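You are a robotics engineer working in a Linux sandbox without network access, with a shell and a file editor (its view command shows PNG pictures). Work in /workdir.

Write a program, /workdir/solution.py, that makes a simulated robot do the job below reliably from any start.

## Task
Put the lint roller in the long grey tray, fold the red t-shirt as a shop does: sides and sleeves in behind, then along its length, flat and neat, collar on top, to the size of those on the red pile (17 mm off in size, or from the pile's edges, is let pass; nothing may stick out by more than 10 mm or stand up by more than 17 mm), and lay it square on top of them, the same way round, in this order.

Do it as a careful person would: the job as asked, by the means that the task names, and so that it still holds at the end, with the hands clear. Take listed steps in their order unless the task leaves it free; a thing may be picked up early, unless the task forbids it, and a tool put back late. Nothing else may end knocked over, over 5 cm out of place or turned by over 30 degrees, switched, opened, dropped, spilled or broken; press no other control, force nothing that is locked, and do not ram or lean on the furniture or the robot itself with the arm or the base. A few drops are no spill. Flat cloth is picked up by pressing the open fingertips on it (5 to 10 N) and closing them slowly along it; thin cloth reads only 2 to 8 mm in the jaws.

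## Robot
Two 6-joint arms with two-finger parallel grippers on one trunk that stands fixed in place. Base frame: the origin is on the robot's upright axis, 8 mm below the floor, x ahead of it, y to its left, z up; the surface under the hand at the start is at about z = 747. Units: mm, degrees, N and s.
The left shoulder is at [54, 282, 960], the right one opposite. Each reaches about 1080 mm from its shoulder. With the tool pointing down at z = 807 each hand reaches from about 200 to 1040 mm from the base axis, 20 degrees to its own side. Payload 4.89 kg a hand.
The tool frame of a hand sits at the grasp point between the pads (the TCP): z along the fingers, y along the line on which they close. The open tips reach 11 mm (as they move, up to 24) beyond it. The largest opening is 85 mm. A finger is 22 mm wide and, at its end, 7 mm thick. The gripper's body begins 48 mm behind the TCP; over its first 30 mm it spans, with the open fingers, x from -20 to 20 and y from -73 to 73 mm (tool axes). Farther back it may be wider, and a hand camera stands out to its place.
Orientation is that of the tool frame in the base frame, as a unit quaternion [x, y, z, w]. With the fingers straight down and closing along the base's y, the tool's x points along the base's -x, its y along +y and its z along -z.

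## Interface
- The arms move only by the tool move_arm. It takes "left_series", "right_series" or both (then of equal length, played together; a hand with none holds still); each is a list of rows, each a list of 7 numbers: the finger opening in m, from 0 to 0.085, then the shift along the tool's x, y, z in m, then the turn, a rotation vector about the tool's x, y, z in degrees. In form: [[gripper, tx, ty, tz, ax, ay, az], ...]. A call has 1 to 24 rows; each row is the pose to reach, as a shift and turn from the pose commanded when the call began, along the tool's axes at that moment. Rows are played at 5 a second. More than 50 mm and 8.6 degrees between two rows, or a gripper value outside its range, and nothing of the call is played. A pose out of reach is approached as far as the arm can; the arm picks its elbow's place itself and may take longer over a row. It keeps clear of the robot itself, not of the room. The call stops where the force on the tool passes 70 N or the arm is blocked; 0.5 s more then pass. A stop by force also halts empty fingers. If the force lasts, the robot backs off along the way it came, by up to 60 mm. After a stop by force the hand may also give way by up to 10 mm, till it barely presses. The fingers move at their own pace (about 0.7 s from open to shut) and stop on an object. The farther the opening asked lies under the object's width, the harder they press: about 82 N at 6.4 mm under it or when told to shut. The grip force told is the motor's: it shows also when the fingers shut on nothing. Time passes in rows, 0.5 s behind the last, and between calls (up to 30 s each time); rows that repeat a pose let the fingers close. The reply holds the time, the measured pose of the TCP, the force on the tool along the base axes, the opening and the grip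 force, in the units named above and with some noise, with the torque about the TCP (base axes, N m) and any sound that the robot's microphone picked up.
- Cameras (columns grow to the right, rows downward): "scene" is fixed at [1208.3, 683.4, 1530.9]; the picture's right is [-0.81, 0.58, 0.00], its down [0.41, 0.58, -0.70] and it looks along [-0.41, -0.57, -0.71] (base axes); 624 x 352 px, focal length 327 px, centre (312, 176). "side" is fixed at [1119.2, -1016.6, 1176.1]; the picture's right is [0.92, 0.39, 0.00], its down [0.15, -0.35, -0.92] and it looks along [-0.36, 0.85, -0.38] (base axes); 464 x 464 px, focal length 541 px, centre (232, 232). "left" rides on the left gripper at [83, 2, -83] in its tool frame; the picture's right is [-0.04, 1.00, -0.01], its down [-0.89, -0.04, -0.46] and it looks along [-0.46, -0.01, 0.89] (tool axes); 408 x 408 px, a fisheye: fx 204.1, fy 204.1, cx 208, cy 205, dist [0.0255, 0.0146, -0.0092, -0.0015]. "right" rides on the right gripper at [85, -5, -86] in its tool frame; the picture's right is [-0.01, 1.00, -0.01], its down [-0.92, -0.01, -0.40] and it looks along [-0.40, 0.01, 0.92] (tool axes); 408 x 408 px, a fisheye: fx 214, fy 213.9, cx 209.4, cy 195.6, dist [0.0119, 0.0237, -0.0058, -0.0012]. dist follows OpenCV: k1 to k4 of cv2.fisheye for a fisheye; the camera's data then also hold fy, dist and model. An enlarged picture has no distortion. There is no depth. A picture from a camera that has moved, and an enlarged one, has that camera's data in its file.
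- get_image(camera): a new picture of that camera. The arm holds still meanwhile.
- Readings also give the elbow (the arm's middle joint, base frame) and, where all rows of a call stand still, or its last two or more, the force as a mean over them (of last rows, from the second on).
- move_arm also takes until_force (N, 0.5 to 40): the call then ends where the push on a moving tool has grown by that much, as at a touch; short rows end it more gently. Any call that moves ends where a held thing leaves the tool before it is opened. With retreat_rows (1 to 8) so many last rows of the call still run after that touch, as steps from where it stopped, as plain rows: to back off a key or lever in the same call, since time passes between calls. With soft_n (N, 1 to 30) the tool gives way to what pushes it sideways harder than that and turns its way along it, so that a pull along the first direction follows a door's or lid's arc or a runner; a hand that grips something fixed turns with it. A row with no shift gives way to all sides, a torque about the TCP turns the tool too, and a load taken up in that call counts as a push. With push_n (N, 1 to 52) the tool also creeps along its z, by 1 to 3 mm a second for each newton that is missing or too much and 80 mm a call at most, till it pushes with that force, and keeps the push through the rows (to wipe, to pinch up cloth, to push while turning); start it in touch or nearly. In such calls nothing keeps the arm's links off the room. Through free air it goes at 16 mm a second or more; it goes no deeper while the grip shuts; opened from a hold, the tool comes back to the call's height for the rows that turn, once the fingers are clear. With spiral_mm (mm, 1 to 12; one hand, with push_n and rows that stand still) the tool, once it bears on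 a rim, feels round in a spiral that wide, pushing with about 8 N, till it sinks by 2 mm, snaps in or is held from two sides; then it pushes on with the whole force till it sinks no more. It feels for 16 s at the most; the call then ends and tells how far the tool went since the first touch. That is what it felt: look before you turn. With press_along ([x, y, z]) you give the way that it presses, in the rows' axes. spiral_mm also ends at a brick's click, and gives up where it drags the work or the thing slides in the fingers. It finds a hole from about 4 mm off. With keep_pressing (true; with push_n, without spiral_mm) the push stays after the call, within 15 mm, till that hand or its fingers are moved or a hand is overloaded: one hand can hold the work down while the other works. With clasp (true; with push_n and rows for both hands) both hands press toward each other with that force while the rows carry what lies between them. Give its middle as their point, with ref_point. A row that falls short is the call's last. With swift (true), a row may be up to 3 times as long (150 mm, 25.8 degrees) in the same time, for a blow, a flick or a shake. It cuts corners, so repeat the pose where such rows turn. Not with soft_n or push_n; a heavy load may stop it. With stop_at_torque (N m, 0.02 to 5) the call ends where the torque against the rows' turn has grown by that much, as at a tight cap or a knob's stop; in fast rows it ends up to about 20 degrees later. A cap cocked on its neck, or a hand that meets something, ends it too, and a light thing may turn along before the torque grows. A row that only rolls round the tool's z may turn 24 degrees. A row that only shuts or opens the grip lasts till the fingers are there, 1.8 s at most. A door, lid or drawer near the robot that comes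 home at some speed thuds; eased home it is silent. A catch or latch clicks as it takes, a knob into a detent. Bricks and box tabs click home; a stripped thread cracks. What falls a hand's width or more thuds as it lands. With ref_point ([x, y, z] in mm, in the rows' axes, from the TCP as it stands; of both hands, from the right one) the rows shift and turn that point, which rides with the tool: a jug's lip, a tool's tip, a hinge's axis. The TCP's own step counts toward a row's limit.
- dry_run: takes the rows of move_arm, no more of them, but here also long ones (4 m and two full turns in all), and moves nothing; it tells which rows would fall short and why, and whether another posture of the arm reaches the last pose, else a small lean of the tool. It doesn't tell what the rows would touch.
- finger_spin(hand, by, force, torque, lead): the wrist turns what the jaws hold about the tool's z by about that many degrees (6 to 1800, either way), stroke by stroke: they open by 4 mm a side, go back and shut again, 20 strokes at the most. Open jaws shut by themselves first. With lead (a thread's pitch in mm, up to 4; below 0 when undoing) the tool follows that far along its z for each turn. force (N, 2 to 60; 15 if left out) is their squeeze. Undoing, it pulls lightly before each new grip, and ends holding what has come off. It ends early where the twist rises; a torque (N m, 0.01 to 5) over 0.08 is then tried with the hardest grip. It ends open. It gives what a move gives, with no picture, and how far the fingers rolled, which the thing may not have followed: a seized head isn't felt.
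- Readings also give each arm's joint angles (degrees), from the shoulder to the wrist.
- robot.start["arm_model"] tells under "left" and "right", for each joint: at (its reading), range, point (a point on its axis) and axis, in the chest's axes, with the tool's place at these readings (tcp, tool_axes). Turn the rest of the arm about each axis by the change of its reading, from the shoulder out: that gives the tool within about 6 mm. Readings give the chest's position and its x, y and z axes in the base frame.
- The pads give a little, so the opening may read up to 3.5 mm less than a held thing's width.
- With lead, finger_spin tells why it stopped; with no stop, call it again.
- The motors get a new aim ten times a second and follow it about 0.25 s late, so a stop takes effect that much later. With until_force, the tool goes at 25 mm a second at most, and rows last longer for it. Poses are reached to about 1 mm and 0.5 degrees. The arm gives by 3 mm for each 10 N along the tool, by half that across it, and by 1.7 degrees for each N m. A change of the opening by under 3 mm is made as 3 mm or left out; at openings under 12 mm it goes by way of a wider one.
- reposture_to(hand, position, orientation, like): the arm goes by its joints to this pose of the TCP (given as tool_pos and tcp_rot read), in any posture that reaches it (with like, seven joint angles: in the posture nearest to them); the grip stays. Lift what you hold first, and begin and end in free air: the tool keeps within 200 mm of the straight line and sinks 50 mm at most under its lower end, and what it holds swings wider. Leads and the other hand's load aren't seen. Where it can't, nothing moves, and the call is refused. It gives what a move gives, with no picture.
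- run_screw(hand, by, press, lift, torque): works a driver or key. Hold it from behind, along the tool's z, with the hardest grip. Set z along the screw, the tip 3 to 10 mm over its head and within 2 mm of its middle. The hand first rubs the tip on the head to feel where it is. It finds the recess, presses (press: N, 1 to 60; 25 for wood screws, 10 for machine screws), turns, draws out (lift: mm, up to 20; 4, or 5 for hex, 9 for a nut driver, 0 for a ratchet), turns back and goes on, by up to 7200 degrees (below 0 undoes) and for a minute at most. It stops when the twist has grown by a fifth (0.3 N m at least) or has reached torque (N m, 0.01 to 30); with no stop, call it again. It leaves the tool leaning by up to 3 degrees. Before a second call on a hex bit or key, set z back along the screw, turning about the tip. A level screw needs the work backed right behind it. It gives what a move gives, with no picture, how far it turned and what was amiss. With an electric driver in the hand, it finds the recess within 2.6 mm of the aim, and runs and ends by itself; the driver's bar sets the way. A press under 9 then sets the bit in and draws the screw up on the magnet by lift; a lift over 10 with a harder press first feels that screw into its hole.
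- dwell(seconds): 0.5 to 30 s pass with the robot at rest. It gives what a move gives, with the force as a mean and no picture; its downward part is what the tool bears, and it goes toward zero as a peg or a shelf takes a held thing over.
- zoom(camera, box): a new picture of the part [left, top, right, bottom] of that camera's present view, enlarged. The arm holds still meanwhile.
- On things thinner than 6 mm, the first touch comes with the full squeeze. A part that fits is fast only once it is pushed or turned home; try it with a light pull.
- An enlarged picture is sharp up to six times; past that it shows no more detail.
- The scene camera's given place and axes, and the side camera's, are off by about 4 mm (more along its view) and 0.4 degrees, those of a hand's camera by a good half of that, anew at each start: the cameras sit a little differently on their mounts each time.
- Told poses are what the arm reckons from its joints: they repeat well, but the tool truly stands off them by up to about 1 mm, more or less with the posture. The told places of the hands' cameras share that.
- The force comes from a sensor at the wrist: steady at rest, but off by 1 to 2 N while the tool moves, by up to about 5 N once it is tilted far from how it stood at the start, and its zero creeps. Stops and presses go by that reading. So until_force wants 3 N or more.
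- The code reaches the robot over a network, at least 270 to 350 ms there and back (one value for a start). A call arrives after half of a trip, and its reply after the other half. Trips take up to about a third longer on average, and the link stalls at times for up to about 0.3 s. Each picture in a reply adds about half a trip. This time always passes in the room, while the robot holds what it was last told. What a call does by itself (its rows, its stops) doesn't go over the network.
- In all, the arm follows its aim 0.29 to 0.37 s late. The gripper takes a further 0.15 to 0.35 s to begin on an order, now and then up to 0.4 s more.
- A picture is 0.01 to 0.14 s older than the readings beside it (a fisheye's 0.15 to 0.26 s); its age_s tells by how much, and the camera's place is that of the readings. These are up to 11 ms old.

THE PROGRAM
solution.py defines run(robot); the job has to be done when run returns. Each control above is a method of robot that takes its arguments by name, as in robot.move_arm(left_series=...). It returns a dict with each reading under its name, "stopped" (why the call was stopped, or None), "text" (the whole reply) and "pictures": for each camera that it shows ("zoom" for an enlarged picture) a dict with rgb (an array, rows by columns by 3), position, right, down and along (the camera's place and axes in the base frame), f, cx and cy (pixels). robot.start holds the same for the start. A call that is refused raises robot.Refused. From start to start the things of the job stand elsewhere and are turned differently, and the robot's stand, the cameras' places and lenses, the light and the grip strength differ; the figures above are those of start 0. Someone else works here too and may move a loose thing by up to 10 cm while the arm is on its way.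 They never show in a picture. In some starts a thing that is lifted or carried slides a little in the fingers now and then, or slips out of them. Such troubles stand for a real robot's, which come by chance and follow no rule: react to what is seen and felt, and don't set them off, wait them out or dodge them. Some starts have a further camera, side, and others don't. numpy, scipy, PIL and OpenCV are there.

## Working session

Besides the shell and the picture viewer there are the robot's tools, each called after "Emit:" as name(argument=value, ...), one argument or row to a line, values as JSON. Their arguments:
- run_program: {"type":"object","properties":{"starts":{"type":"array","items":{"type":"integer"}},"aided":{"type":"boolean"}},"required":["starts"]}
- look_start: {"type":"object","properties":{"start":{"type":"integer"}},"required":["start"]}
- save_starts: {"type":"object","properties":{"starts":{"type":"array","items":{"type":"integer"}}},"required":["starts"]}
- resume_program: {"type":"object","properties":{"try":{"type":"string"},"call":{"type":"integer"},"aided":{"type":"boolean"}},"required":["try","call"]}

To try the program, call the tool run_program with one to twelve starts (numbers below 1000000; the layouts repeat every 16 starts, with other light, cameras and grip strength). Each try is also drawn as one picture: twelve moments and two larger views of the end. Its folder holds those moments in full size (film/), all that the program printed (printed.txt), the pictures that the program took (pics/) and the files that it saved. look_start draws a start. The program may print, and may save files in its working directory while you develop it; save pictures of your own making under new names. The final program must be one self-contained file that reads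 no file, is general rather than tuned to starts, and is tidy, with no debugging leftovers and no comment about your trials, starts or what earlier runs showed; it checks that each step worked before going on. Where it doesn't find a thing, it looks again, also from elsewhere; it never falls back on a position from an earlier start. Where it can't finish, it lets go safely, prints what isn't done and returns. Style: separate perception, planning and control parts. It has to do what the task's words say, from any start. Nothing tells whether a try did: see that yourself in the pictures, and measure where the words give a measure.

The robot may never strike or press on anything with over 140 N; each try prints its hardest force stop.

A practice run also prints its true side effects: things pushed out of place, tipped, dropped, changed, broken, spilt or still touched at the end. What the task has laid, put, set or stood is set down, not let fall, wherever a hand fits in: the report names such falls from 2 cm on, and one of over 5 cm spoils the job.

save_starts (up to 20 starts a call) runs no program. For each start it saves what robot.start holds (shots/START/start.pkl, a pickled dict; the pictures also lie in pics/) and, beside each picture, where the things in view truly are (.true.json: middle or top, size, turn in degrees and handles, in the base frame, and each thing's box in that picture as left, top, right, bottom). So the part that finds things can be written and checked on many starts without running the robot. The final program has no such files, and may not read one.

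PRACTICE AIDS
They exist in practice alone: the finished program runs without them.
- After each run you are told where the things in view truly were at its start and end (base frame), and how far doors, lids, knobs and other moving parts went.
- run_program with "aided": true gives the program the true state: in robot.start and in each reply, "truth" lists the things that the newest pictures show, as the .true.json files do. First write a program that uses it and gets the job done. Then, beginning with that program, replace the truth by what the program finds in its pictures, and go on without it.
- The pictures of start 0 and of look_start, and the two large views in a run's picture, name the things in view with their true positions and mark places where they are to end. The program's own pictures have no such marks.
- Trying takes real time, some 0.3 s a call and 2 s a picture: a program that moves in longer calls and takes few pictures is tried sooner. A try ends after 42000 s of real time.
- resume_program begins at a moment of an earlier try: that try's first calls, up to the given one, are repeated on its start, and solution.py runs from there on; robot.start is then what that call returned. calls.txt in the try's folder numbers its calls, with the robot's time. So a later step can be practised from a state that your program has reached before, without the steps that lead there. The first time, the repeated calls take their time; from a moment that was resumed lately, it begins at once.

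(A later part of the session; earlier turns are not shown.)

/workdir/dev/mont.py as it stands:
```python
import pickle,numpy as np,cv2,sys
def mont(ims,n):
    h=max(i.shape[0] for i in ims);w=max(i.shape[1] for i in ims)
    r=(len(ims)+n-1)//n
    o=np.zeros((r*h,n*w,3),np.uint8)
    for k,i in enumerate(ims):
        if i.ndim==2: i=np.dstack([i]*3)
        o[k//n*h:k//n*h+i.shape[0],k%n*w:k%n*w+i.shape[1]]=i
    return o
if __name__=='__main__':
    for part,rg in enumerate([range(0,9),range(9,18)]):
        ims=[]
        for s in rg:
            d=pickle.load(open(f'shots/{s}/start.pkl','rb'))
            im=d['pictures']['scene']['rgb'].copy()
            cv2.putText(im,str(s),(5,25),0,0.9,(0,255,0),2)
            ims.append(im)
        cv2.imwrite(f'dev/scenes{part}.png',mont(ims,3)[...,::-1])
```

```bash
cd /workdir && ls -R runs/002_start0 && cut -c1-700 runs/002_start0/printed.txt | head -40; cat runs/002_start0/calls.txt
```

```text
runs/002_start0:
calls.txt
film
film.png
pics
printed.txt
solution.py

runs/002_start0/film:
00_0s.png
01_0s.png
02_0s.png
03_7s.png
04_7s.png
05_7s.png
06_7s.png
07_7s.png
08_7s.png
09_8s.png
10_8s.png
11_8s.png

runs/002_start0/pics:
000_left.json
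000_left.png
000_right.json
000_right.png
000_scene.json
000_scene.png
000_side.json
000_side.png
001_zoom.json
001_zoom.png
002_zoom.json
002_zoom.png
003_zoom.json
003_zoom.png
004_zoom.json
004_zoom.png
007_zoom.json
007_zoom.png
/workdir/runs/002_start0 ['.link', 'solution.py', 'printed.txt', 'pics']
[{'name': 'lint roller', 'centre': [896.0, 390.0, 771.0], 'size': [46.0, 222.0, 46.0], 'yaw': -151.0, 'tilt': 0, 'foot_top_z': [747.0, 794.0]}, {'name': 'roller tray', 'top': [903.0, -479.0, 751.0], 'size': [256.0, 90.0], 'yaw': -93.0}, {'name': 'red t-shirt', 'centre': [781.0, -26.0, 750.0], 'corners': [[889.0, 229.0, 750.0], [545.0, 134.0, 749.0], [554.0, -199.0, 750.0], [902.0, -276.0, 750.0]], 'top_z': 756.0, 'own_corners': [[545.0, 134.0, 749.0], [554.0, -199.0, 750.0], [902.0, -276.0, 750.0], [889.0, 229.0, 750.0]], 'lies_open': 1.0, 'neck': [984.0, -21.0, 749.0]}, {'name': 'folded red t-shirt', 'centre': [674.0, -428.0, 799.0], 'size': [189.0, 229.0, 21.0], 'yaw': -92.0, 'tilt': 0, 'f
0.6107263565063477 2.55 times; it has an f, cx and cy of its own {'position': array([1208.3,  683.4, 1530.9]), 'right': array([-0.8143,  0.5805,  0.    ]), 'down': array([ 0.4142,  0.581 , -0.7007]), 'along': array([-0.4067, -0.5705, -0.7135]), 'f': 834.8, 'cx': 360.5, 'cy': 209.2, 'age_s': 0.078, 'rgb': (352, 624, 3)}
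0.8890554904937744 1.62 times; it has an f, cx and cy of its own {'position': array([ 1119.2, -1016.6,  1176.1]), 'right': array([0.92  , 0.3918, 0.    ]), 'down': array([ 0.1505, -0.3535, -0.9233]), 'along': array([-0.3618,  0.8494, -0.3842]), 'f': 874.8, 'cx': 173.0, 'cy': 238.5, 'age_s': 0.068, 'rgb': (464, 464, 3)}
0.6342625617980957 6.52 times; it has an f, cx and cy of its own {'position': array([1208.3,  683.4, 1530.9]), 'right': array([-0.8143,  0.5805,  0.    ]), 'down': array([ 0.4142,  0.581 , -0.7007]), 'along': array([-0.4067, -0.5705, -0.7135]), 'f': 2133.4, 'cx': 641.2, 'cy': 730.1, 'age_s': 0.093, 'rgb': (352, 624, 3)}
0.6934545040130615 2.37 times; it has an f, cx and cy of its own {'position': array([ 1119.2, -1016.6,  1176.1]), 'right': array([0.92  , 0.3918, 0.    ]), 'down': array([ 0.1505, -0.3535, -0.9233]), 'along': array([-0.3618,  0.8494, -0.3842]), 'f': 1281.0, 'cx': 518.4, 'cy': 117.2, 'age_s': 0.093, 'rgb': (464, 464, 3)}
3.378255844116211 t: 7.0
left_tool_pos: [651.5, 59.5, 1012.9]
left_tcp_rot: [-0.001, 1.0, 0.0, 0.0]
left_ft_force: [-0.1, -0.2, 0.6]
left_torque: [0.03, -0.02, 0.0]
left_finger_gap: 85.3
left_grasp_force: 0.0
left_joint angles: [20.2, 27.5, 0.0, 74.5, 102.1, 90.0, 20.3]
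left_elbow: [242.1, 346.1, 1336.9]
right_tool_pos: [567.7, -271.1, 1004.1]
right_tcp_rot: [0.0, 1.0, 0.0, 0.0]
right_ft_force: [0.0, -0.2, 0.1]
right_torque: [0.02, 0.0, 0.0]
right_finger_gap: 85.3
right_grasp_force: 0.1
right_joint angles: [1.7, 6.0, 0.0, 104.4, 110.4, 90.0, 1.7]
right_elbow: [104.1, -412.1, 1383.0]
left joints allow a turn about the tool's z of: [190.0, -150.0]
chest position: [-0.1, -0.1, 960.0]
chest axes: [[1.0, 0.0, 0.0], [0.0, 1.0, 0.0], [0.0, 0.0, 1.0]] dict_keys(['stopped', 'text', 't', 'left_tool_pos', 'left_tcp_rot', 'left_ft_force', 'left_torque', 'left_finger_gap', 'left_grasp_force', 'left_joint angles', 'left_elbow', 'right_tool_pos', 'right_tcp_rot', 'right_ft_force', 'right_torque', 'right_finger_gap', 'right_grasp_force', 'right_joint angles', 'right_elbow', "left joints allow a turn about the tool's z of", 'chest position', 'chest axes', 'truth', 'pictures']) dict_keys([])
0.8276340961456299 0.82 times; it has an f, cx and cy of its own {'position': array([ 569.5,   61.8, 1096.1]), 'right': array([0.0372, 0.9993, 0.0112]), 'down': array([ 0.8875, -0.0382,  0.4593]), 'along': array([ 0.4594, -0.0072, -0.8882]), 'f': 168.3, 'cx': 212.4, 'cy': 206.0, 'age_s': 0.231, 'rgb': (408, 408, 3)}
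{'stopped': None, 'text': 'left hand would fall short: row 1 (row 1: joint 3 at its end (1 is at the shoulder); short by 283.0 mm and 0.0 degrees; no clear posture reaches the last pose from here)', 'left hand would fall short': 'row 1 (row 1: joint 3 at its end (1 is at the shoulder); short by 283.0 mm and 0.0 degrees; no clear posture reaches the last pose from here)', 'truth': [{'name': 'lint roller', 'centre': [896.0, 390.0, 771.0], 'size': [46.0, 222.0, 46.0], 'yaw': -151.0, 'tilt': 0, 'foot_top_z': [747.0, 794.0]}, {'name': 'roller tray', 'top': [903.0, -479.0, 751.0], 'size': [256.0, 90.0], 'yaw': -93.0}, {'name': 'red t-shirt', 'centre': [781.0, -26.0, 750.0], 'corners': [[889.0, 229
1 0.2 s zoom
2 0.7 s zoom
3 1.3 s zoom
4 1.8 s zoom
5 7.0 s move_arm
6 7.4 s zoom
7 8.0 s dry_run
```

View /workdir/runs/002_start3/film.png

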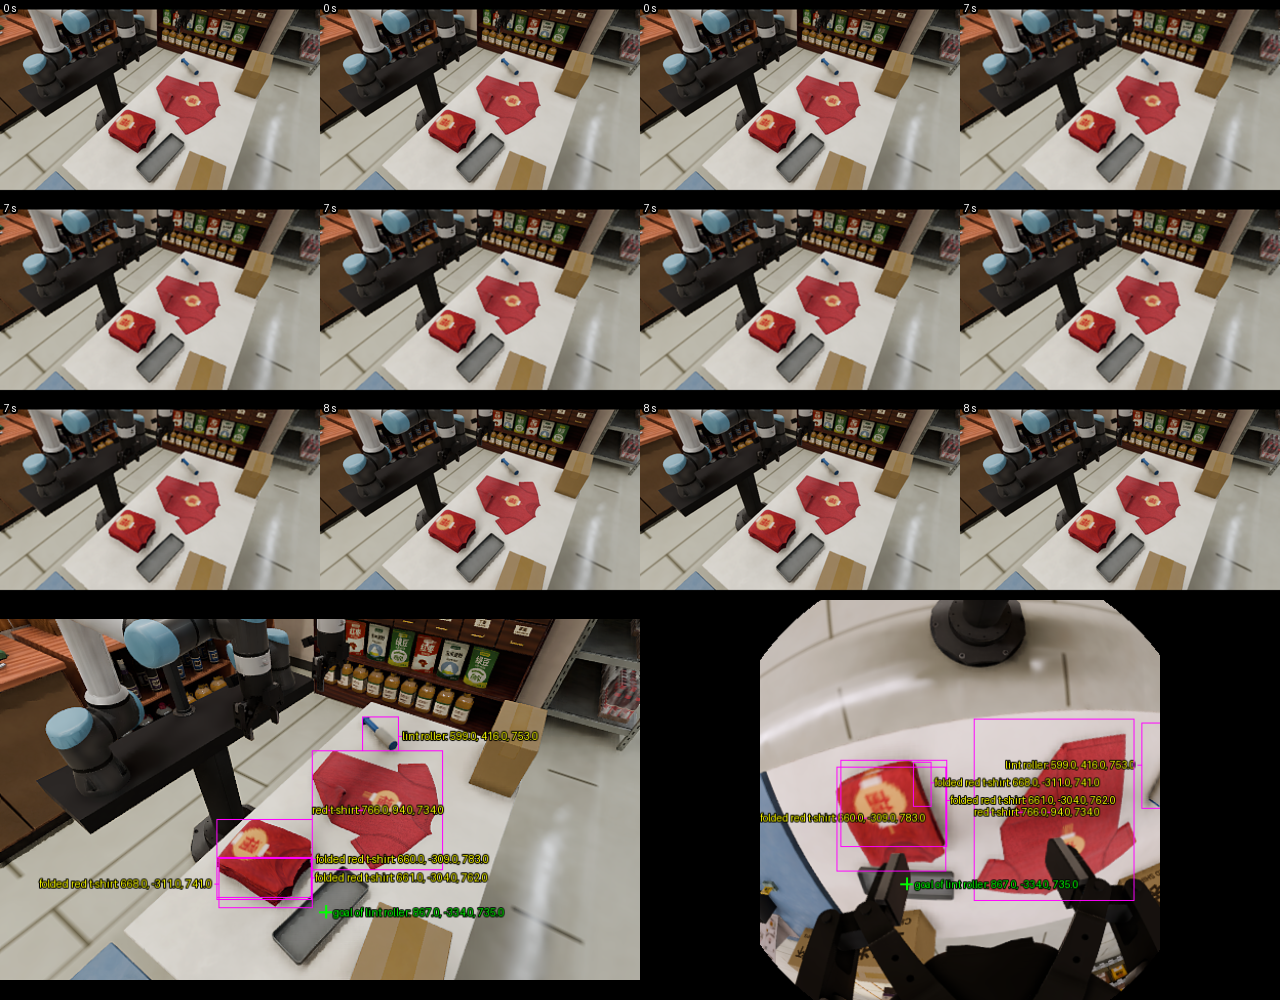

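```bash
cd /workdir && cat > dev/m.py <<'E'
#!/usr/bin/env python3
# usage: m.py out ncols scale files...
import sys,cv2,numpy as np,os
sys.path.insert(0,'/workdir/dev')
from mont import mont
out,n,sc=sys.argv[1],int(sys.argv[2]),float(sys.argv[3])
ims=[]
for f in sys.argv[4:]:
    i=cv2.imread(f)
    if i is None: continue
    i=cv2.resize(i,None,fx=sc,fy=sc,interpolation=cv2.INTER_AREA if sc<1 else cv2.INTER_CUBIC)
    p=f.split('/'); lab=(p[1].split('start')[-1]+':' if p[0]=='runs' else '')+os.path.basename(f)[:-4]
    cv2.putText(i,lab,(3,13),0,0.45,(0,0,0),3);cv2.putText(i,lab,(3,13),0,0.45,(0,255,0),1)
    ims.append(i)
o=mont(ims,n);cv2.imwrite(out,o);print(o.shape,len(ims))
E
chmod +x dev/m.py; dev/m.py dev/a.png 3 1 runs/002_start0/pics/00[134]_zoom.png runs/002_start3/pics/00[234]_zoom.png
```

```text
(928, 1872, 3) 6
```

View /workdir/dev/a.png

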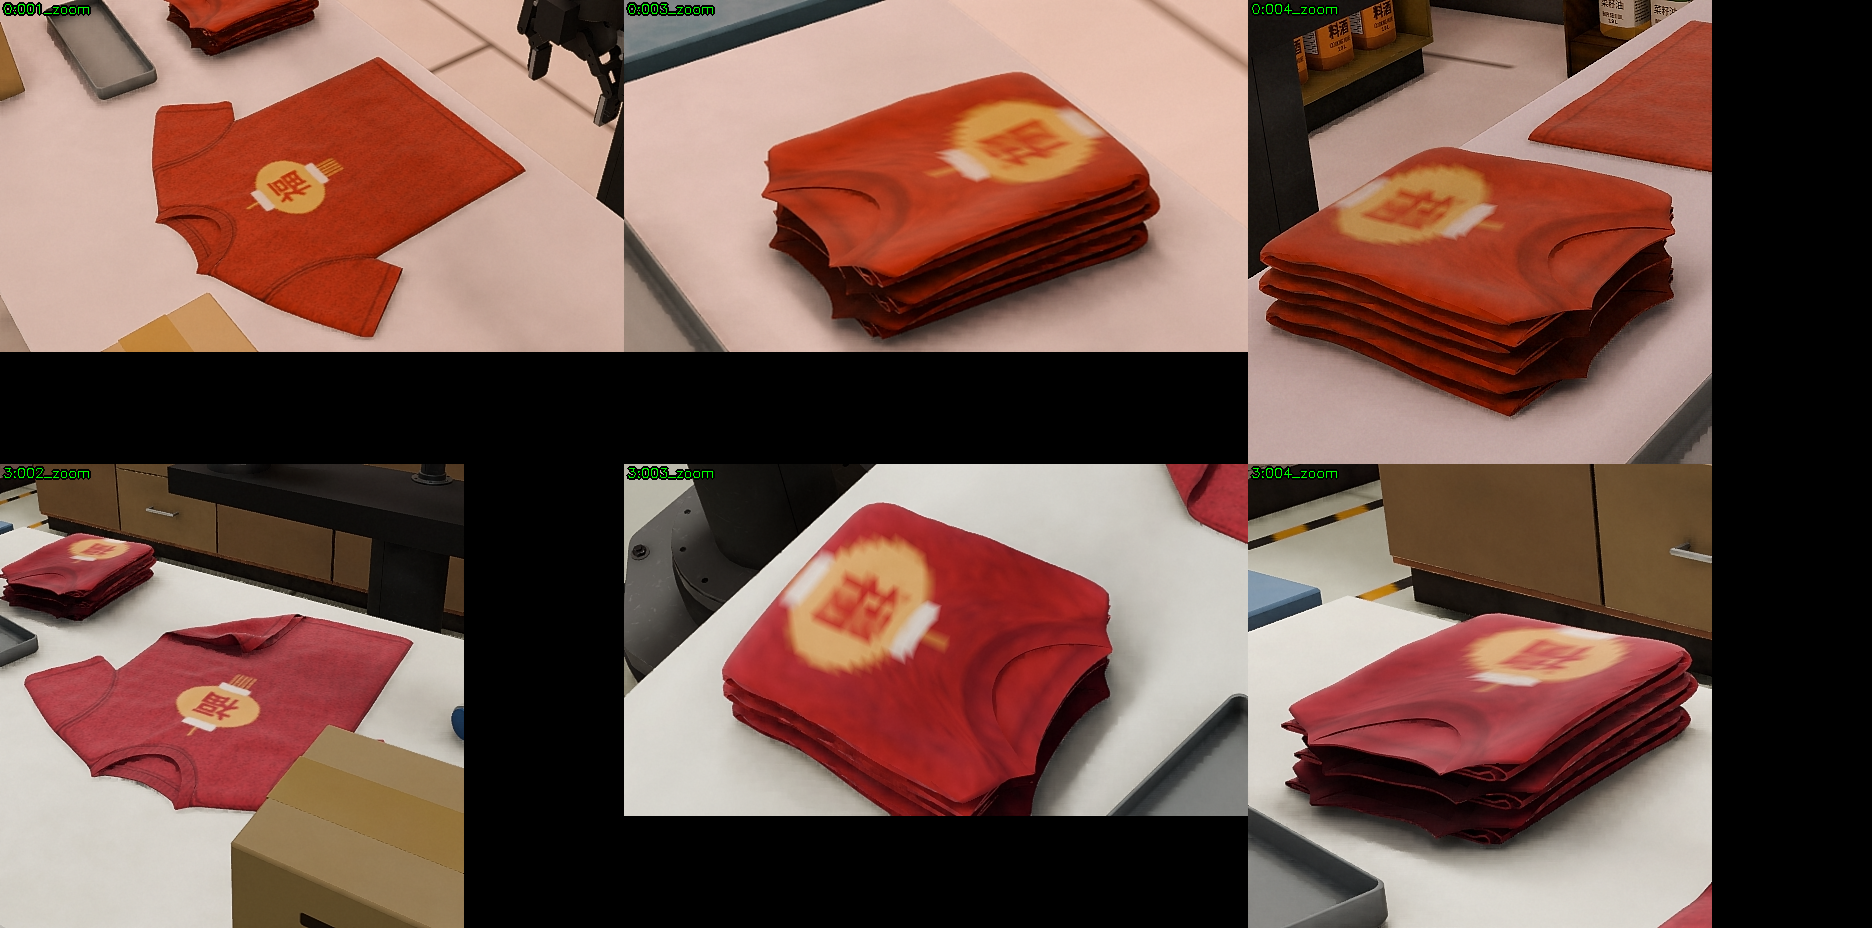

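```bash
cd /workdir && cat > dev/lib.py <<'E'
import numpy as np, cv2, time, pickle
from scipy.spatial.transform import Rotation as Rot, Slerp
H=('left','right')
def A(*a): return np.array(a,float)
def unit(v): v=np.asarray(v,float); return v/np.linalg.norm(v)
def down(yaw=0,lean=(0,0)):
    """lean: vector (deg) of the direction in which the finger tips point away from straight down"""
    R=Rot.from_euler('z',yaw,degrees=True)*Rot.from_quat([0,1,0,0])
    return Rot.from_rotvec(np.radians([lean[1],-lean[0],0]))*R
def project(c,P):
    d=np.asarray(P,float)-c['position']
    x,y,z=d@c['right'],d@c['down'],d@c['along']
    if c.get('model')=='fisheye':
        r=np.hypot(x,y)+1e-9; t=np.arctan2(r,z); k=c['dist']; t2=t*t
        s=t*(1+t2*(k[0]+t2*(k[1]+t2*(k[2]+t2*k[3]))))/r
        s=np.where(t<1.25,s,1e3)
    else: s=np.where(z>1,1/np.maximum(z,1),1e3)
    return np.stack([c['cx']+c['f']*x*s,c['cy']+c.get('fy',c['f'])*y*s],-1)
def topview(c,z,x0=400,x1=1100,y0=-400,y1=400,res=1.0):
    xs=np.arange(x1,x0,-res);ys=np.arange(y1,y0,-res)
    X,Y=np.meshgrid(xs,ys,indexing='ij')
    uv=project(c,np.stack([X,Y,np.full_like(X,z)],-1)).astype(np.float32)-0.5
    return cv2.remap(c['rgb'],uv[...,0],uv[...,1],cv2.INTER_CUBIC)
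class Bot:
    def __init__(s,robot):
        s.r=robot; s.last=robot.start; s.n=0
        if 'left_tool_pos' not in s.last: s.last=robot.dwell(seconds=0.5)
        s.grip={h:(0 if s.last[h+'_grasp_force']>10 else min(85,s.last[h+'_finger_gap'])) for h in H}
        s.cams={}; s.truth=robot.start.get('truth')
    def pos(s,h): return np.array(s.last[h+'_tool_pos'],float)
    def rot(s,h): return Rot.from_quat(s.last[h+'_tcp_rot'])
    def gap(s,h): return s.last[h+'_finger_gap']
    def force(s,h): return np.array(s.last[h+'_ft_force'])
    def say(s,tag=''):
        print(f"[{s.last['t']:.0f}] {tag}",*[f"{h[0]}:{s.pos(h).round(1).tolist()} g{s.gap(h)} F{s.force(h).tolist()}" for h in H],s.last['stopped'] or '')
    def play(s,rows,**kw):
        """rows: hand -> list of (pos,rot,grip)"""
        n=len(next(iter(rows.values())))
        k=-(-n//24); step=-(-n//k)
        for i in range(0,n,step):
            a={}
            for h,rs in rows.items():
                p0,R0=s.pos(h),s.rot(h).inv()
                a[h+'_series']=[[min(max(g,0),85)/1000,*(R0.apply(p-p0)/1000).tolist(),*(R0*R).as_rotvec(degrees=True).tolist()] for p,R,g in rs[i:i+step]]
                s.grip[h]=rs[i:i+step][-1][2]
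            s.last=s.r.move_arm(**a,**kw)
            if s.last['stopped']:
                if 'until_force' not in kw: s.say('STOP')
                return False
            extra=[k for k in s.last if ('short' in k or 'sound' in k or 'heard' in k)]
            for k2 in extra: print('   ',k2,s.last[k2])
        return True
    def go(s,speed=200,turn=38,hold=0,**kw):
        """kw: left=[(pos,rot,grip),...] way points; None keeps."""
        W={}
        for h in H:
            if kw.get(h) is not None:
                w=kw.pop(h); w=[w] if isinstance(w,tuple) else w
                cur=(s.pos(h),s.rot(h),s.grip[h]); L=[cur]
                for q in w:
                    q=tuple(q)+(None,)*(3-len(q))
                    cur=tuple(c if v is None else v for c,v in zip(cur,q)); cur=(np.asarray(cur[0],float),)+cur[1:]; L.append(cur)
                W[h]=L
            else: kw.pop(h,None)
        m=len(next(iter(W.values())))
        dur=[max(max(np.linalg.norm(L[i+1][0]-L[i][0])/speed,np.degrees((L[i][1].inv()*L[i+1][1]).magnitude())/turn,1e-3) for L in W.values()) for i in range(m-1)]
        T=np.r_[0,np.cumsum(dur)]; n=max(1,int(np.ceil(T[-1]*5)))
        ts=np.minimum(np.arange(1,n+1)/n*T[-1],T[-1]); ts=np.r_[ts,[T[-1]]*hold]
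        rows={}
        for h,L in W.items():
            P=np.array([l[0] for l in L]); Rs=Slerp(T,Rot.concatenate([l[1] for l in L]))(ts)
            G=[L[min(m-1,np.searchsorted(T,t))][2] for t in ts]
            rows[h]=[(np.array([np.interp(t,T,P[:,j]) for j in range(3)]),Rs[i],G[i]) for i,t in enumerate(ts)]
        return s.play(rows,**kw)
    def jaws(s,seq,**kw):
        a={h+'_series':[[g/1000,0,0,0,0,0,0] for g in gs] for h,gs in seq.items()}
        for h,gs in seq.items(): s.grip[h]=gs[-1]
        s.last=s.r.move_arm(**a,**kw)
    def save(s,c,name):
        s.n+=1
        cv2.imwrite(f'v{s.n:02d}_{name}.png',c['rgb'][...,::-1]); pickle.dump(c,open(f'v{s.n:02d}_{name}.pkl','wb'))
    def image(s,cam,name=None):
        r=s.r.get_image(camera=cam); c=r['pictures'][cam]; s.truth=r.get('truth')
        if name: s.save(c,name+'_'+cam)
        return c
    def snap(s,name,p,rad=300,cams=('scene','side')):
        for cam in cams:
            if cam not in s.cams: s.cams[cam]=s.r.start['pictures'].get(cam) or s.image(cam)
            c=s.cams[cam]; h,w=c['rgb'].shape[:2]
            u=project(c,p); k=rad*c['f']/np.linalg.norm(np.array(p)-c['position']); kv=k*h/w
            if w>h: k*=1.3;kv*=1.3
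            k=min(k,w/2);kv=min(kv,h/2)
            u=np.clip(u,[k,kv],[w-k,h-kv])
            r=s.r.zoom(camera=cam,box=[int(u[0]-k),int(u[1]-kv),int(u[0]+k),int(u[1]+kv)]); s.truth=r.get('truth')
            s.save(r['pictures']['zoom'],name+'_'+cam)
    def thing(s,name): 
        return next((t for t in s.truth if t['name']==name),None)
E
cat > solution.py <<'E'
import sys; sys.path.insert(0,'/workdir/dev')
from lib import *
def run(robot):
    b=Bot(robot); t0=time.time()
    sh=b.thing('red t-shirt'); C=np.array(sh['own_corners']); zt=747
    v=unit(C[0]-C[1]); v[2]=0; u=A(v[1],-v[0],0)
    # left: edge pinch across the hem; right: pinch inside
    pl=C[0]-v*40+u*10; pr=C[1]+v*40+u*35
    pl[2]=pr[2]=zt+45
    b.go(left=(pl,down(-90),40),right=(pr,down(90),40)); b.say('above')
    for h,p in (('left',pl),('right',pr)):
        b.go(**{h:(p-A(0,0,35),)},speed=20,until_force=4); b.say('touch')
    print(b.last['text'])
    b.snap('touch',(pl+pr)/2,180)
    seq=[40,40,36,32,28,24,20,16,12,8,4,0,0,0]
    b.jaws({'left':seq,'right':seq},push_n=7); b.say('pinched'); print(b.last['text'])
    b.snap('pinch',(pl+pr)/2,180)
    b.go(left=(pl+A(0,0,50),),right=(pr+A(0,0,50),),speed=60); b.say('lift')
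    b.snap('lift',(pl+pr)/2,180); b.image('left','lift'); b.image('right','lift')
    b.go(left=(pl+A(100,0,250),),right=(pr+A(100,0,250),),speed=120); b.say('lift')
    b.snap('lift2',A(700,0,900),300)
    b.go(left=(pl+A(100,0,480),),right=(pr+A(100,0,480),),speed=120); b.say('lift')
    b.snap('lift3',A(700,0,1000),350)
    print(b.thing('red t-shirt'),time.time()-t0)
E
```

```text
(no output)
```

Emit:
run_program(
  starts=[0],
  aided=true,
)

```text
start 0: the program ran to its end; ended at 53 s after 19 calls; force stops 0; side effects: child tee is still touched; picture: runs/003_start0/film.png
truly, at the start (base frame, mm): lint roller middle [896.0, 390.0, 771.0], turned -151.0 degrees; roller tray top [903.0, -479.0, 751.0], turned -93.0 degrees; red t-shirt middle [781.0, -26.0, 750.0], its own corners (two of the hem, then the upper outer ends) [[545.0, 134.0, 749.0], [554.0, -199.0, 750.0], [902.0, -276.0, 750.0], [889.0, 229.0, 750.0]], the middle of its top edge [984.0, -21.0, 749.0], 100% lying open; folded red t-shirt middle [674.0, -428.0, 799.0], turned -92.0 degrees; folded red t-shirt middle [672.0, -429.0, 778.0], turned -91.0 degrees; folded red t-shirt middle [678.0, -437.0, 757.0], turned -93.0 degrees
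truly, at the end (base frame, mm): lint roller middle [896.0, 390.0, 771.0], turned -151.0 degrees; roller tray top [903.0, -479.0, 751.0], turned -93.0 degrees; red t-shirt middle [675.0, -49.0, 1050.0], its own corners (two of the hem, then the upper outer ends) [[649.0, 109.0, 1261.0], [668.0, -184.0, 1236.0], [668.0, -206.0, 929.0], [634.0, 129.0, 894.0]], the middle of its top edge [668.0, -73.0, 850.0], 12% lying open
1, -0.6, 1.3]
left_torque: [0.09, -0.05, 0.01]
left_finger_gap: 40.5
left_grasp_force: 0.3
left_joint angles: [20.3, 32.7, 0.0, 107.9, 140.8, 90.2, -69.9]
left_elbow: [272.8, 334.0, 1316.9]
right_tool_pos: [587.6, -157.9, 772.5]
right_tcp_rot: [0.707, -0.707, 0.0, 0.0]
right_ft_force: [0.9, 1.4, 1.9]
right_torque: [-0.23, 0.17, 0.0]
right_finger_gap: 40.1
right_grasp_force: 0.5
right_joint angles: [13.3, 32.3, 0.0, 108.7, 141.0, 90.0, -76.7]
right_elbow: [279.1, -361.0, 1319.0]
right joints allow a turn about the tool's z of: [250.0, -90.0]
chest position: [-0.1, -0.1, 960.0]
chest axes: [[1.0, 0.0, 0.0], [0.0, 1.0, 0.0], [0.0, 0.0, 1.0]]
stopped in row 7 (right hand): the force on the tool changed by as much as was asked; the commanded pose now lies on the row's line, as far along as the tool got
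[39] pinched l:[557.5, 94.2, 773.5] g2.4 F[0.4, -1.5, 6.7] r:[587.8, -157.9, 774.2] g3.1 F[1.6, 1.6, 6.9] 
t: 39.3
left_tool_pos: [557.5, 94.2, 773.5]
left_tcp_rot: [0.708, 0.706, 0.006, 0.003]
left_ft_force: [0.4, -1.5, 6.7]
left_mean force: [0.8, -0.45, 6.93]
left_torque: [0.03, -0.06, 0.0]
left_finger_gap: 2.4
left_grasp_force: 81.4
left_joint angles: [20.3, 32.7, 0.0, 108.0, 141.3, 90.4, -69.8]
left_elbow: [273.1, 334.1, 1318.1]
right_tool_pos: [587.8, -157.9, 774.2]
right_tcp_rot: [0.707, -0.707, 0.001, -0.003]
right_ft_force: [1.6, 1.6, 6.9]
right_mean force: [0.3, 0.62, 7.08]
right_torque: [-0.16, 0.15, -0.05]
right_finger_gap: 3.1
right_grasp_force: 68.6
right_joint angles: [13.3, 32.1, 0.0, 108.9, 141.3, 89.9, -76.7]
right_elbow: [278.0, -361.0, 1320.2]
left joints allow a turn about the tool's z of: [100.0, -240.0]
right joints allow a turn about the tool's z of: [250.0, -90.0]
chest position: [-0.3, -0.1, 960.0]
chest axes: [[1.0, 0.0, 0.0002], [0.0, 1.0, 0.0], [-0.0002, 0.0, 1.0]]
[42] lift l:[555.8, 94.5, 838.5] g2.4 F[0.1, -0.5, 0.5] r:[587.8, -158.1, 839.3] g2.7 F[0.8, 1.1, -0.9] 
[48] lift l:[655.3, 94.2, 1042.7] g2.4 F[0.3, -0.5, 0.2] r:[688.7, -157.9, 1041.5] g2.7 F[0.3, 0.6, -0.8] 
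[52] lift l:[655.5, 94.2, 1271.8] g2.4 F[0.0, -0.4, -0.5] r:[688.3, -157.6, 1272.3] g2.7 F[0.7, 0.9, -0.8] 
{'name': 'red t-shirt', 'centre': [675.0, -49.0, 1050.0], 'corners': [[680.0, 135.0, 893.0], [621.0, 122.0, 907.0], [684.0, -225.0, 938.0], [727.0, -239.0, 925.0]], 'top_z': 1267.0, 'own_corners': [[649.0, 109.0, 1261.0], [668.0, -184.0, 1236.0], [666.0, -208.0, 929.0], [631.0, 126.0, 894.0]], 'lies_open': 0.12, 'neck': [669.0, -73.0, 850.0]} 493.1225702762604
```

```bash
cd /workdir; grep '^\[' runs/003_start0/printed.txt; cat runs/003_start0/calls.txt; ls -l --time-style=full-iso runs/003_start0/v*.png | awk '{print $7,$9}'; dev/m.py dev/a.png 4 0.8 runs/003_start0/v*.png
```

```text
[3] above l:[555.9, 94.6, 792.1] g40.5 F[-0.1, -0.2, 0.5] r:[587.6, -157.9, 792.0] g40.1 F[0.8, 0.8, 0.6] 
[6] touch l:[556.3, 94.3, 772.1] g40.5 F[-0.5, -0.5, 2.3] r:[587.6, -157.8, 791.8] g40.1 F[1.0, 0.6, 0.5] stopped in row 8 (left hand): the force on the tool changed by as much as was asked; the commanded pose now lies on the row's line, as far along as the tool got
[8] touch l:[556.3, 94.3, 772.5] g40.5 F[-0.1, -0.6, 1.3] r:[587.6, -157.9, 772.5] g40.1 F[0.9, 1.4, 1.9] stopped in row 7 (right hand): the force on the tool changed by as much as was asked; the commanded pose now lies on the row's line, as far along as the tool got
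[39] pinched l:[557.5, 94.2, 773.5] g2.4 F[0.4, -1.5, 6.7] r:[587.8, -157.9, 774.2] g3.1 F[1.6, 1.6, 6.9] 
[42] lift l:[555.8, 94.5, 838.5] g2.4 F[0.1, -0.5, 0.5] r:[587.8, -158.1, 839.3] g2.7 F[0.8, 1.1, -0.9] 
[48] lift l:[655.3, 94.2, 1042.7] g2.4 F[0.3, -0.5, 0.2] r:[688.7, -157.9, 1041.5] g2.7 F[0.3, 0.6, -0.8] 
[52] lift l:[655.5, 94.2, 1271.8] g2.4 F[0.0, -0.4, -0.5] r:[688.3, -157.6, 1272.3] g2.7 F[0.7, 0.9, -0.8] 
1 3.3 s move_arm
2 5.7 s move_arm
3 8.0 s move_arm
4 8.4 s zoom
5 9.0 s zoom
6 39.3 s move_arm
7 39.6 s zoom
8 40.2 s zoom
9 42.5 s move_arm
10 43.0 s zoom
11 43.5 s zoom
12 44.1 s get_image
13 44.6 s get_image
14 47.8 s move_arm
15 48.2 s zoom
16 48.8 s zoom
17 52.0 s move_arm
18 52.4 s zoom
19 53.0 s zoom
21:45:13.229484222 runs/003_start0/v01_touch_scene.png
21:45:19.393923619 runs/003_start0/v02_touch_side.png
21:50:27.705499256 runs/003_start0/v03_pinch_scene.png
21:50:36.437499673 runs/003_start0/v04_pinch_side.png
21:51:08.513501207 runs/003_start0/v05_lift_scene.png
21:51:13.661827979 runs/003_start0/v06_lift_side.png
21:51:19.166684212 runs/003_start0/v07_lift_left.png
21:51:24.096060287 runs/003_start0/v08_lift_right.png
21:51:59.137803543 runs/003_start0/v09_lift2_scene.png
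21:52:06.282131459 runs/003_start0/v10_lift2_side.png
21:52:44.385505790 runs/003_start0/v11_lift3_scene.png
21:52:49.821597408 runs/003_start0/v12_lift3_side.png
(1113, 1996, 3) 12
```

View /workdir/dev/a.png

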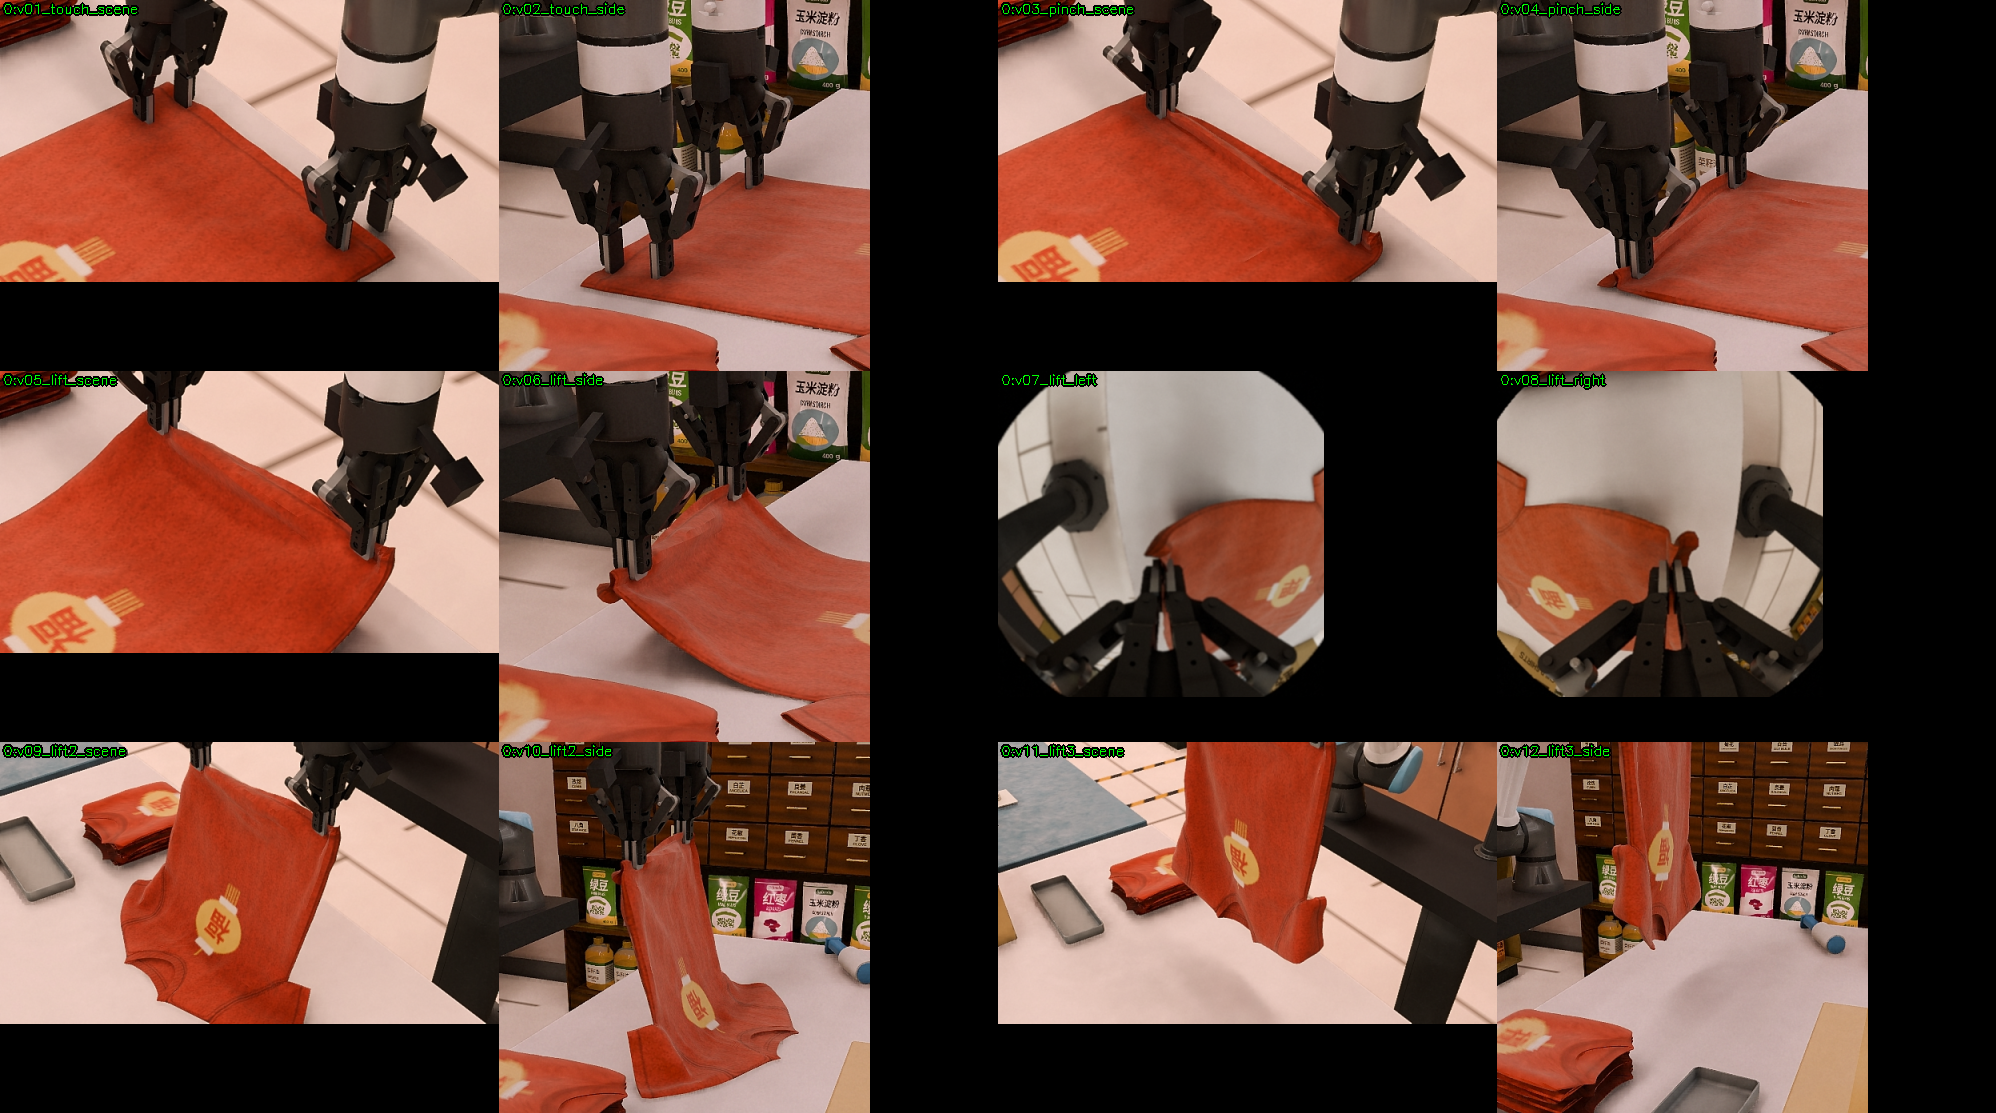

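View /workdir/dev/a.png

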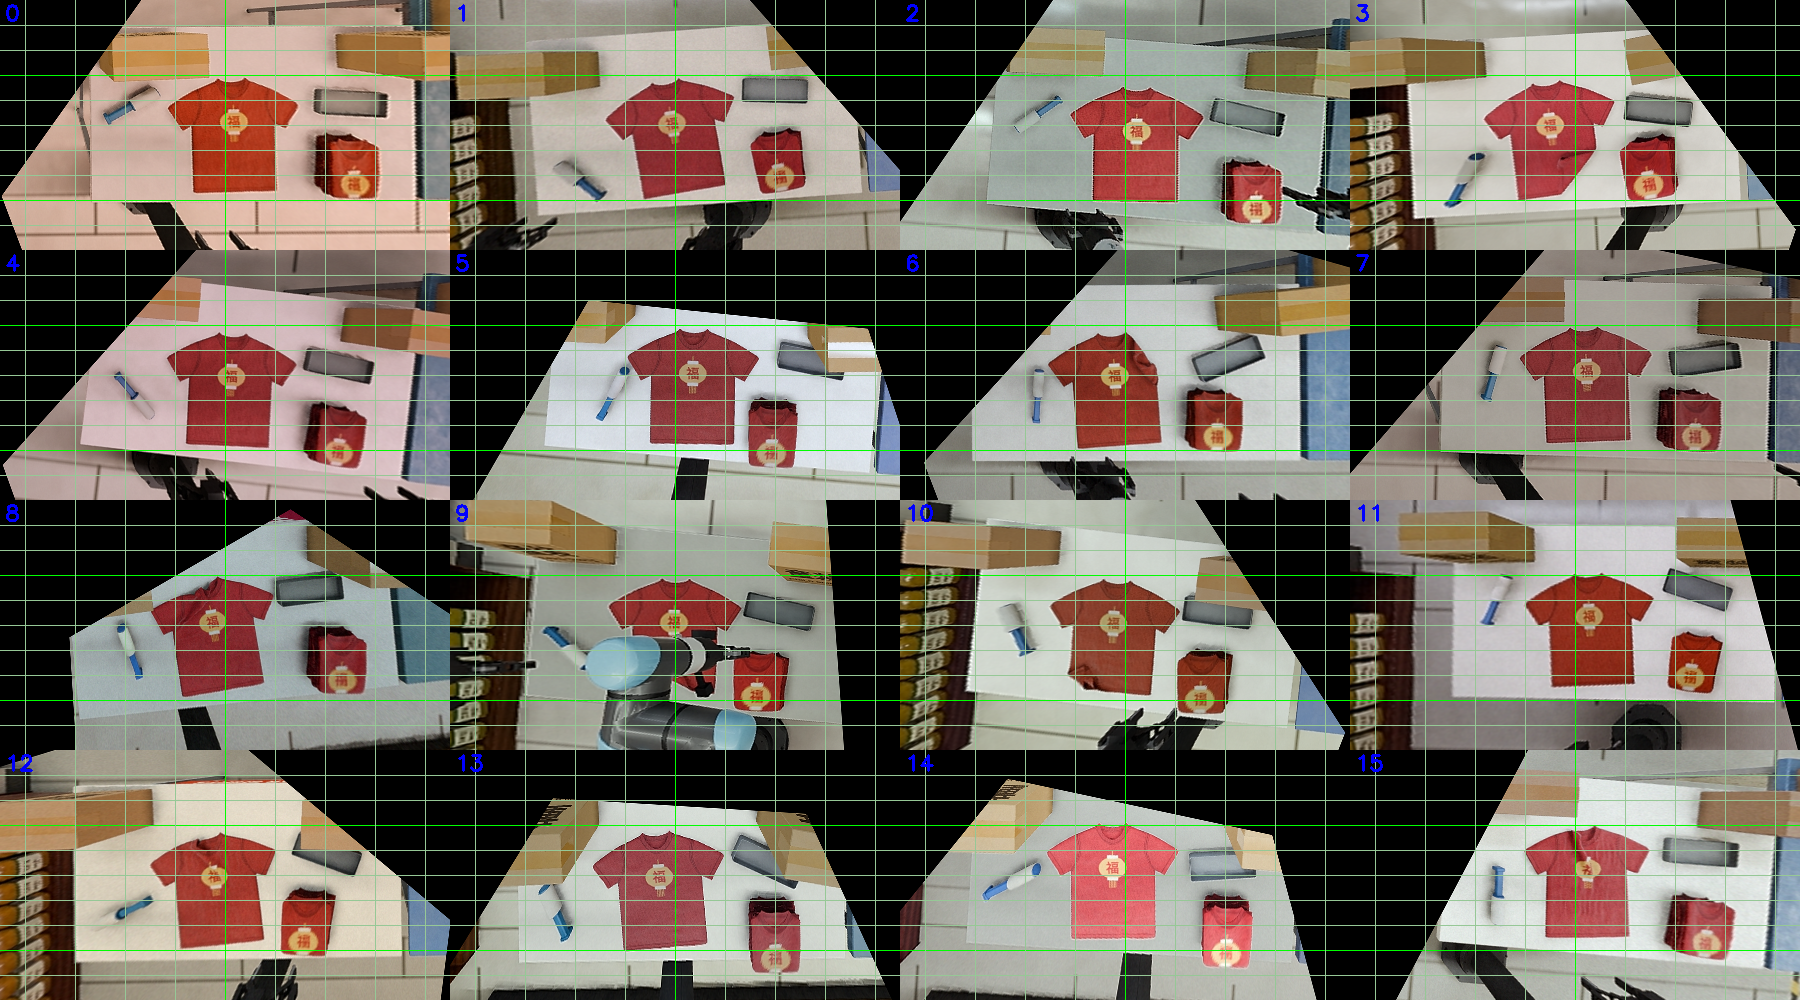

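```bash
cd /workdir && cat >> dev/lib.py <<'E'
import os
Z=A(0,0,1)
def start_no(): return int(os.getcwd().split('start')[-1].split('_')[0])
BASE={'left':A(60,420,960),'right':A(60,-420,960)}
def ext(g): return 24-(57.15-np.sqrt(57.15**2-(g/2-6)**2))
def stretch(h,p,R):
    """shoulder to wrist-1 distance"""
    zt=R.apply([0,0,1]); W=p-242*zt-BASE[h]
    d=np.hypot(W[0],W[1]); sg=1 if h=='left' else -1
    a=np.arctan2(W[1],W[0])+sg*np.arcsin(134/d)
    e=A(np.cos(a),np.sin(a),0); n=A(-e[1],e[0],0)
    ax=unit(np.cross(zt,n))
    W1=W-100*ax
    return np.hypot(W1@e,W1[2])
def tip2tcp(t,R,g=0): return np.asarray(t,float)-R.apply([0,0,ext(g)])
def lean_for(h,tips,yaw,dirn,lim=805):
    for l in range(0,50,2):
        R=down(yaw,np.asarray(dirn[:2])*l)
        if all(stretch(h,tip2tcp(t,R),R)<lim for t in tips): return l
    return 50
def pinch(b,spec,g=40,mode='rows',press=6):
    """spec: hand -> (tip point on cloth, R)"""
    b.go(**{h:(tip2tcp(t+Z*18,R),R,g) for h,(t,R) in spec.items()})
    for h,(t,R) in spec.items():
        b.go(**{h:(tip2tcp(t-Z*10,R),)},speed=20,until_force=4); b.say('touch')
    if mode=='push':
        b.jaws({h:[0] for h in spec},push_n=press)
    else:
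        gs=list(np.arange(g,-1,-5.))+[0,0] if mode=='rows' else [g,0,0,0]
        b.play({h:[(b.pos(h)-Z*(1.2-(ext(q)-ext(g))+0.05*i),b.rot(h),q) for i,q in enumerate(gs)] for h in spec})
    b.say('pinched')
E
cat > solution.py <<'E'
import sys; sys.path.insert(0,'/workdir/dev')
from lib import *
def run(robot):
    b=Bot(robot); t0=time.time(); N=start_no()
    sh=b.thing('red t-shirt'); C=np.array(sh['own_corners']); zt=736
    v=unit(C[0]-C[1]); v[2]=0; u=A(v[1],-v[0],0); O=(C[0]+C[1])/2; O[2]=zt+2
    P=lambda a,c,z=0:O+u*a+v*c+Z*z
    mid=P(220,0,40)
    if N in (2,18,50):
        sg=1; far,near='left','right'; w=94
        l=lean_for(far,[P(415,w),P(415,w-130,185)]+([P(415,-120)] if N==18 else []),0,u); print('lean',l)
        Rf=down(0,u[:2]*l); Rn=down(0,-u[:2]*0)
        b.go(**{far:(tip2tcp(P(415,w,80),Rf),Rf,40),near:(tip2tcp(P(25,w,80),Rn),Rn,40)}); b.say('above')
        pinch(b,{far:(P(415,w),Rf),near:(P(25,w),Rn)},mode={2:'rows',18:'push',50:'fast'}[N],g=30 if N==50 else 40)
        def path(pts,**kw):
            b.go(**{h:[(tip2tcp(P(a,c,z),Rot.from_rotvec(-u*np.radians(t))*R),Rot.from_rotvec(-u*np.radians(t))*R) for c,z,t in pts] for h,a,R in((far,415,Rf),(near,25,Rn))},**kw); b.say('path')
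        if N!=18:
            path([(w-5,40,0),(w-40,110,0),(w-110,175,0)],speed=150); b.snap('up',mid)
            T=0 if N==2 else 35
            path([(w-100,140,0),(w-50,100,T*.4),(w-5,50,T*.8),(w+15,10,T)],speed=120); b.snap('down',mid)
        else:
            path([(w-5,40,0),(w-40,110,0),(w-80,200,0),(w-40,300,0),(w+60,360,0),(w+110,360,0)],speed=170); b.snap('up',mid+Z*150,350)
            path([(w+100,320,0),(w,240,0),(w-100,150,0),(w-180,60,0),(w-210,10,0)],speed=150); b.snap('down',mid)
        b.go(**{h:(None,None,30) for h in H},hold=2)
        b.go(**{h:(b.pos(h)+Z*120,) for h in H}); b.snap('rel',mid)
    else:
        Rl,Rr=down(-90),down(90)
        b.go(left=(P(15,140,60),Rl,40),right=(P(15,-140,60),Rr,40))
        pinch(b,{'left':(P(15,140),Rl),'right':(P(15,-140),Rr)},mode='fast')
        def path(pts,**kw):
            b.go(**{h:[(tip2tcp(P(a,c,z),R),R) for a,z in pts] for h,c,R in(('left',140,Rl),('right',-140,Rr))},**kw); b.say('path')
        path([(20,60),(60,200),(40,350),(10,450)],speed=200); b.snap('up',P(20,0,200),350)
        path([(20,420),(120,340),(280,190),(400,60),(430,10)],speed=180); b.snap('down',mid)
        b.go(**{h:(None,None,30) for h in H},hold=2)
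        b.go(**{h:(b.pos(h)+Z*120-u*50,) for h in H}); b.snap('rel',mid)
    print(b.thing('red t-shirt'),time.time()-t0)
E
```

```text
(no output)
```

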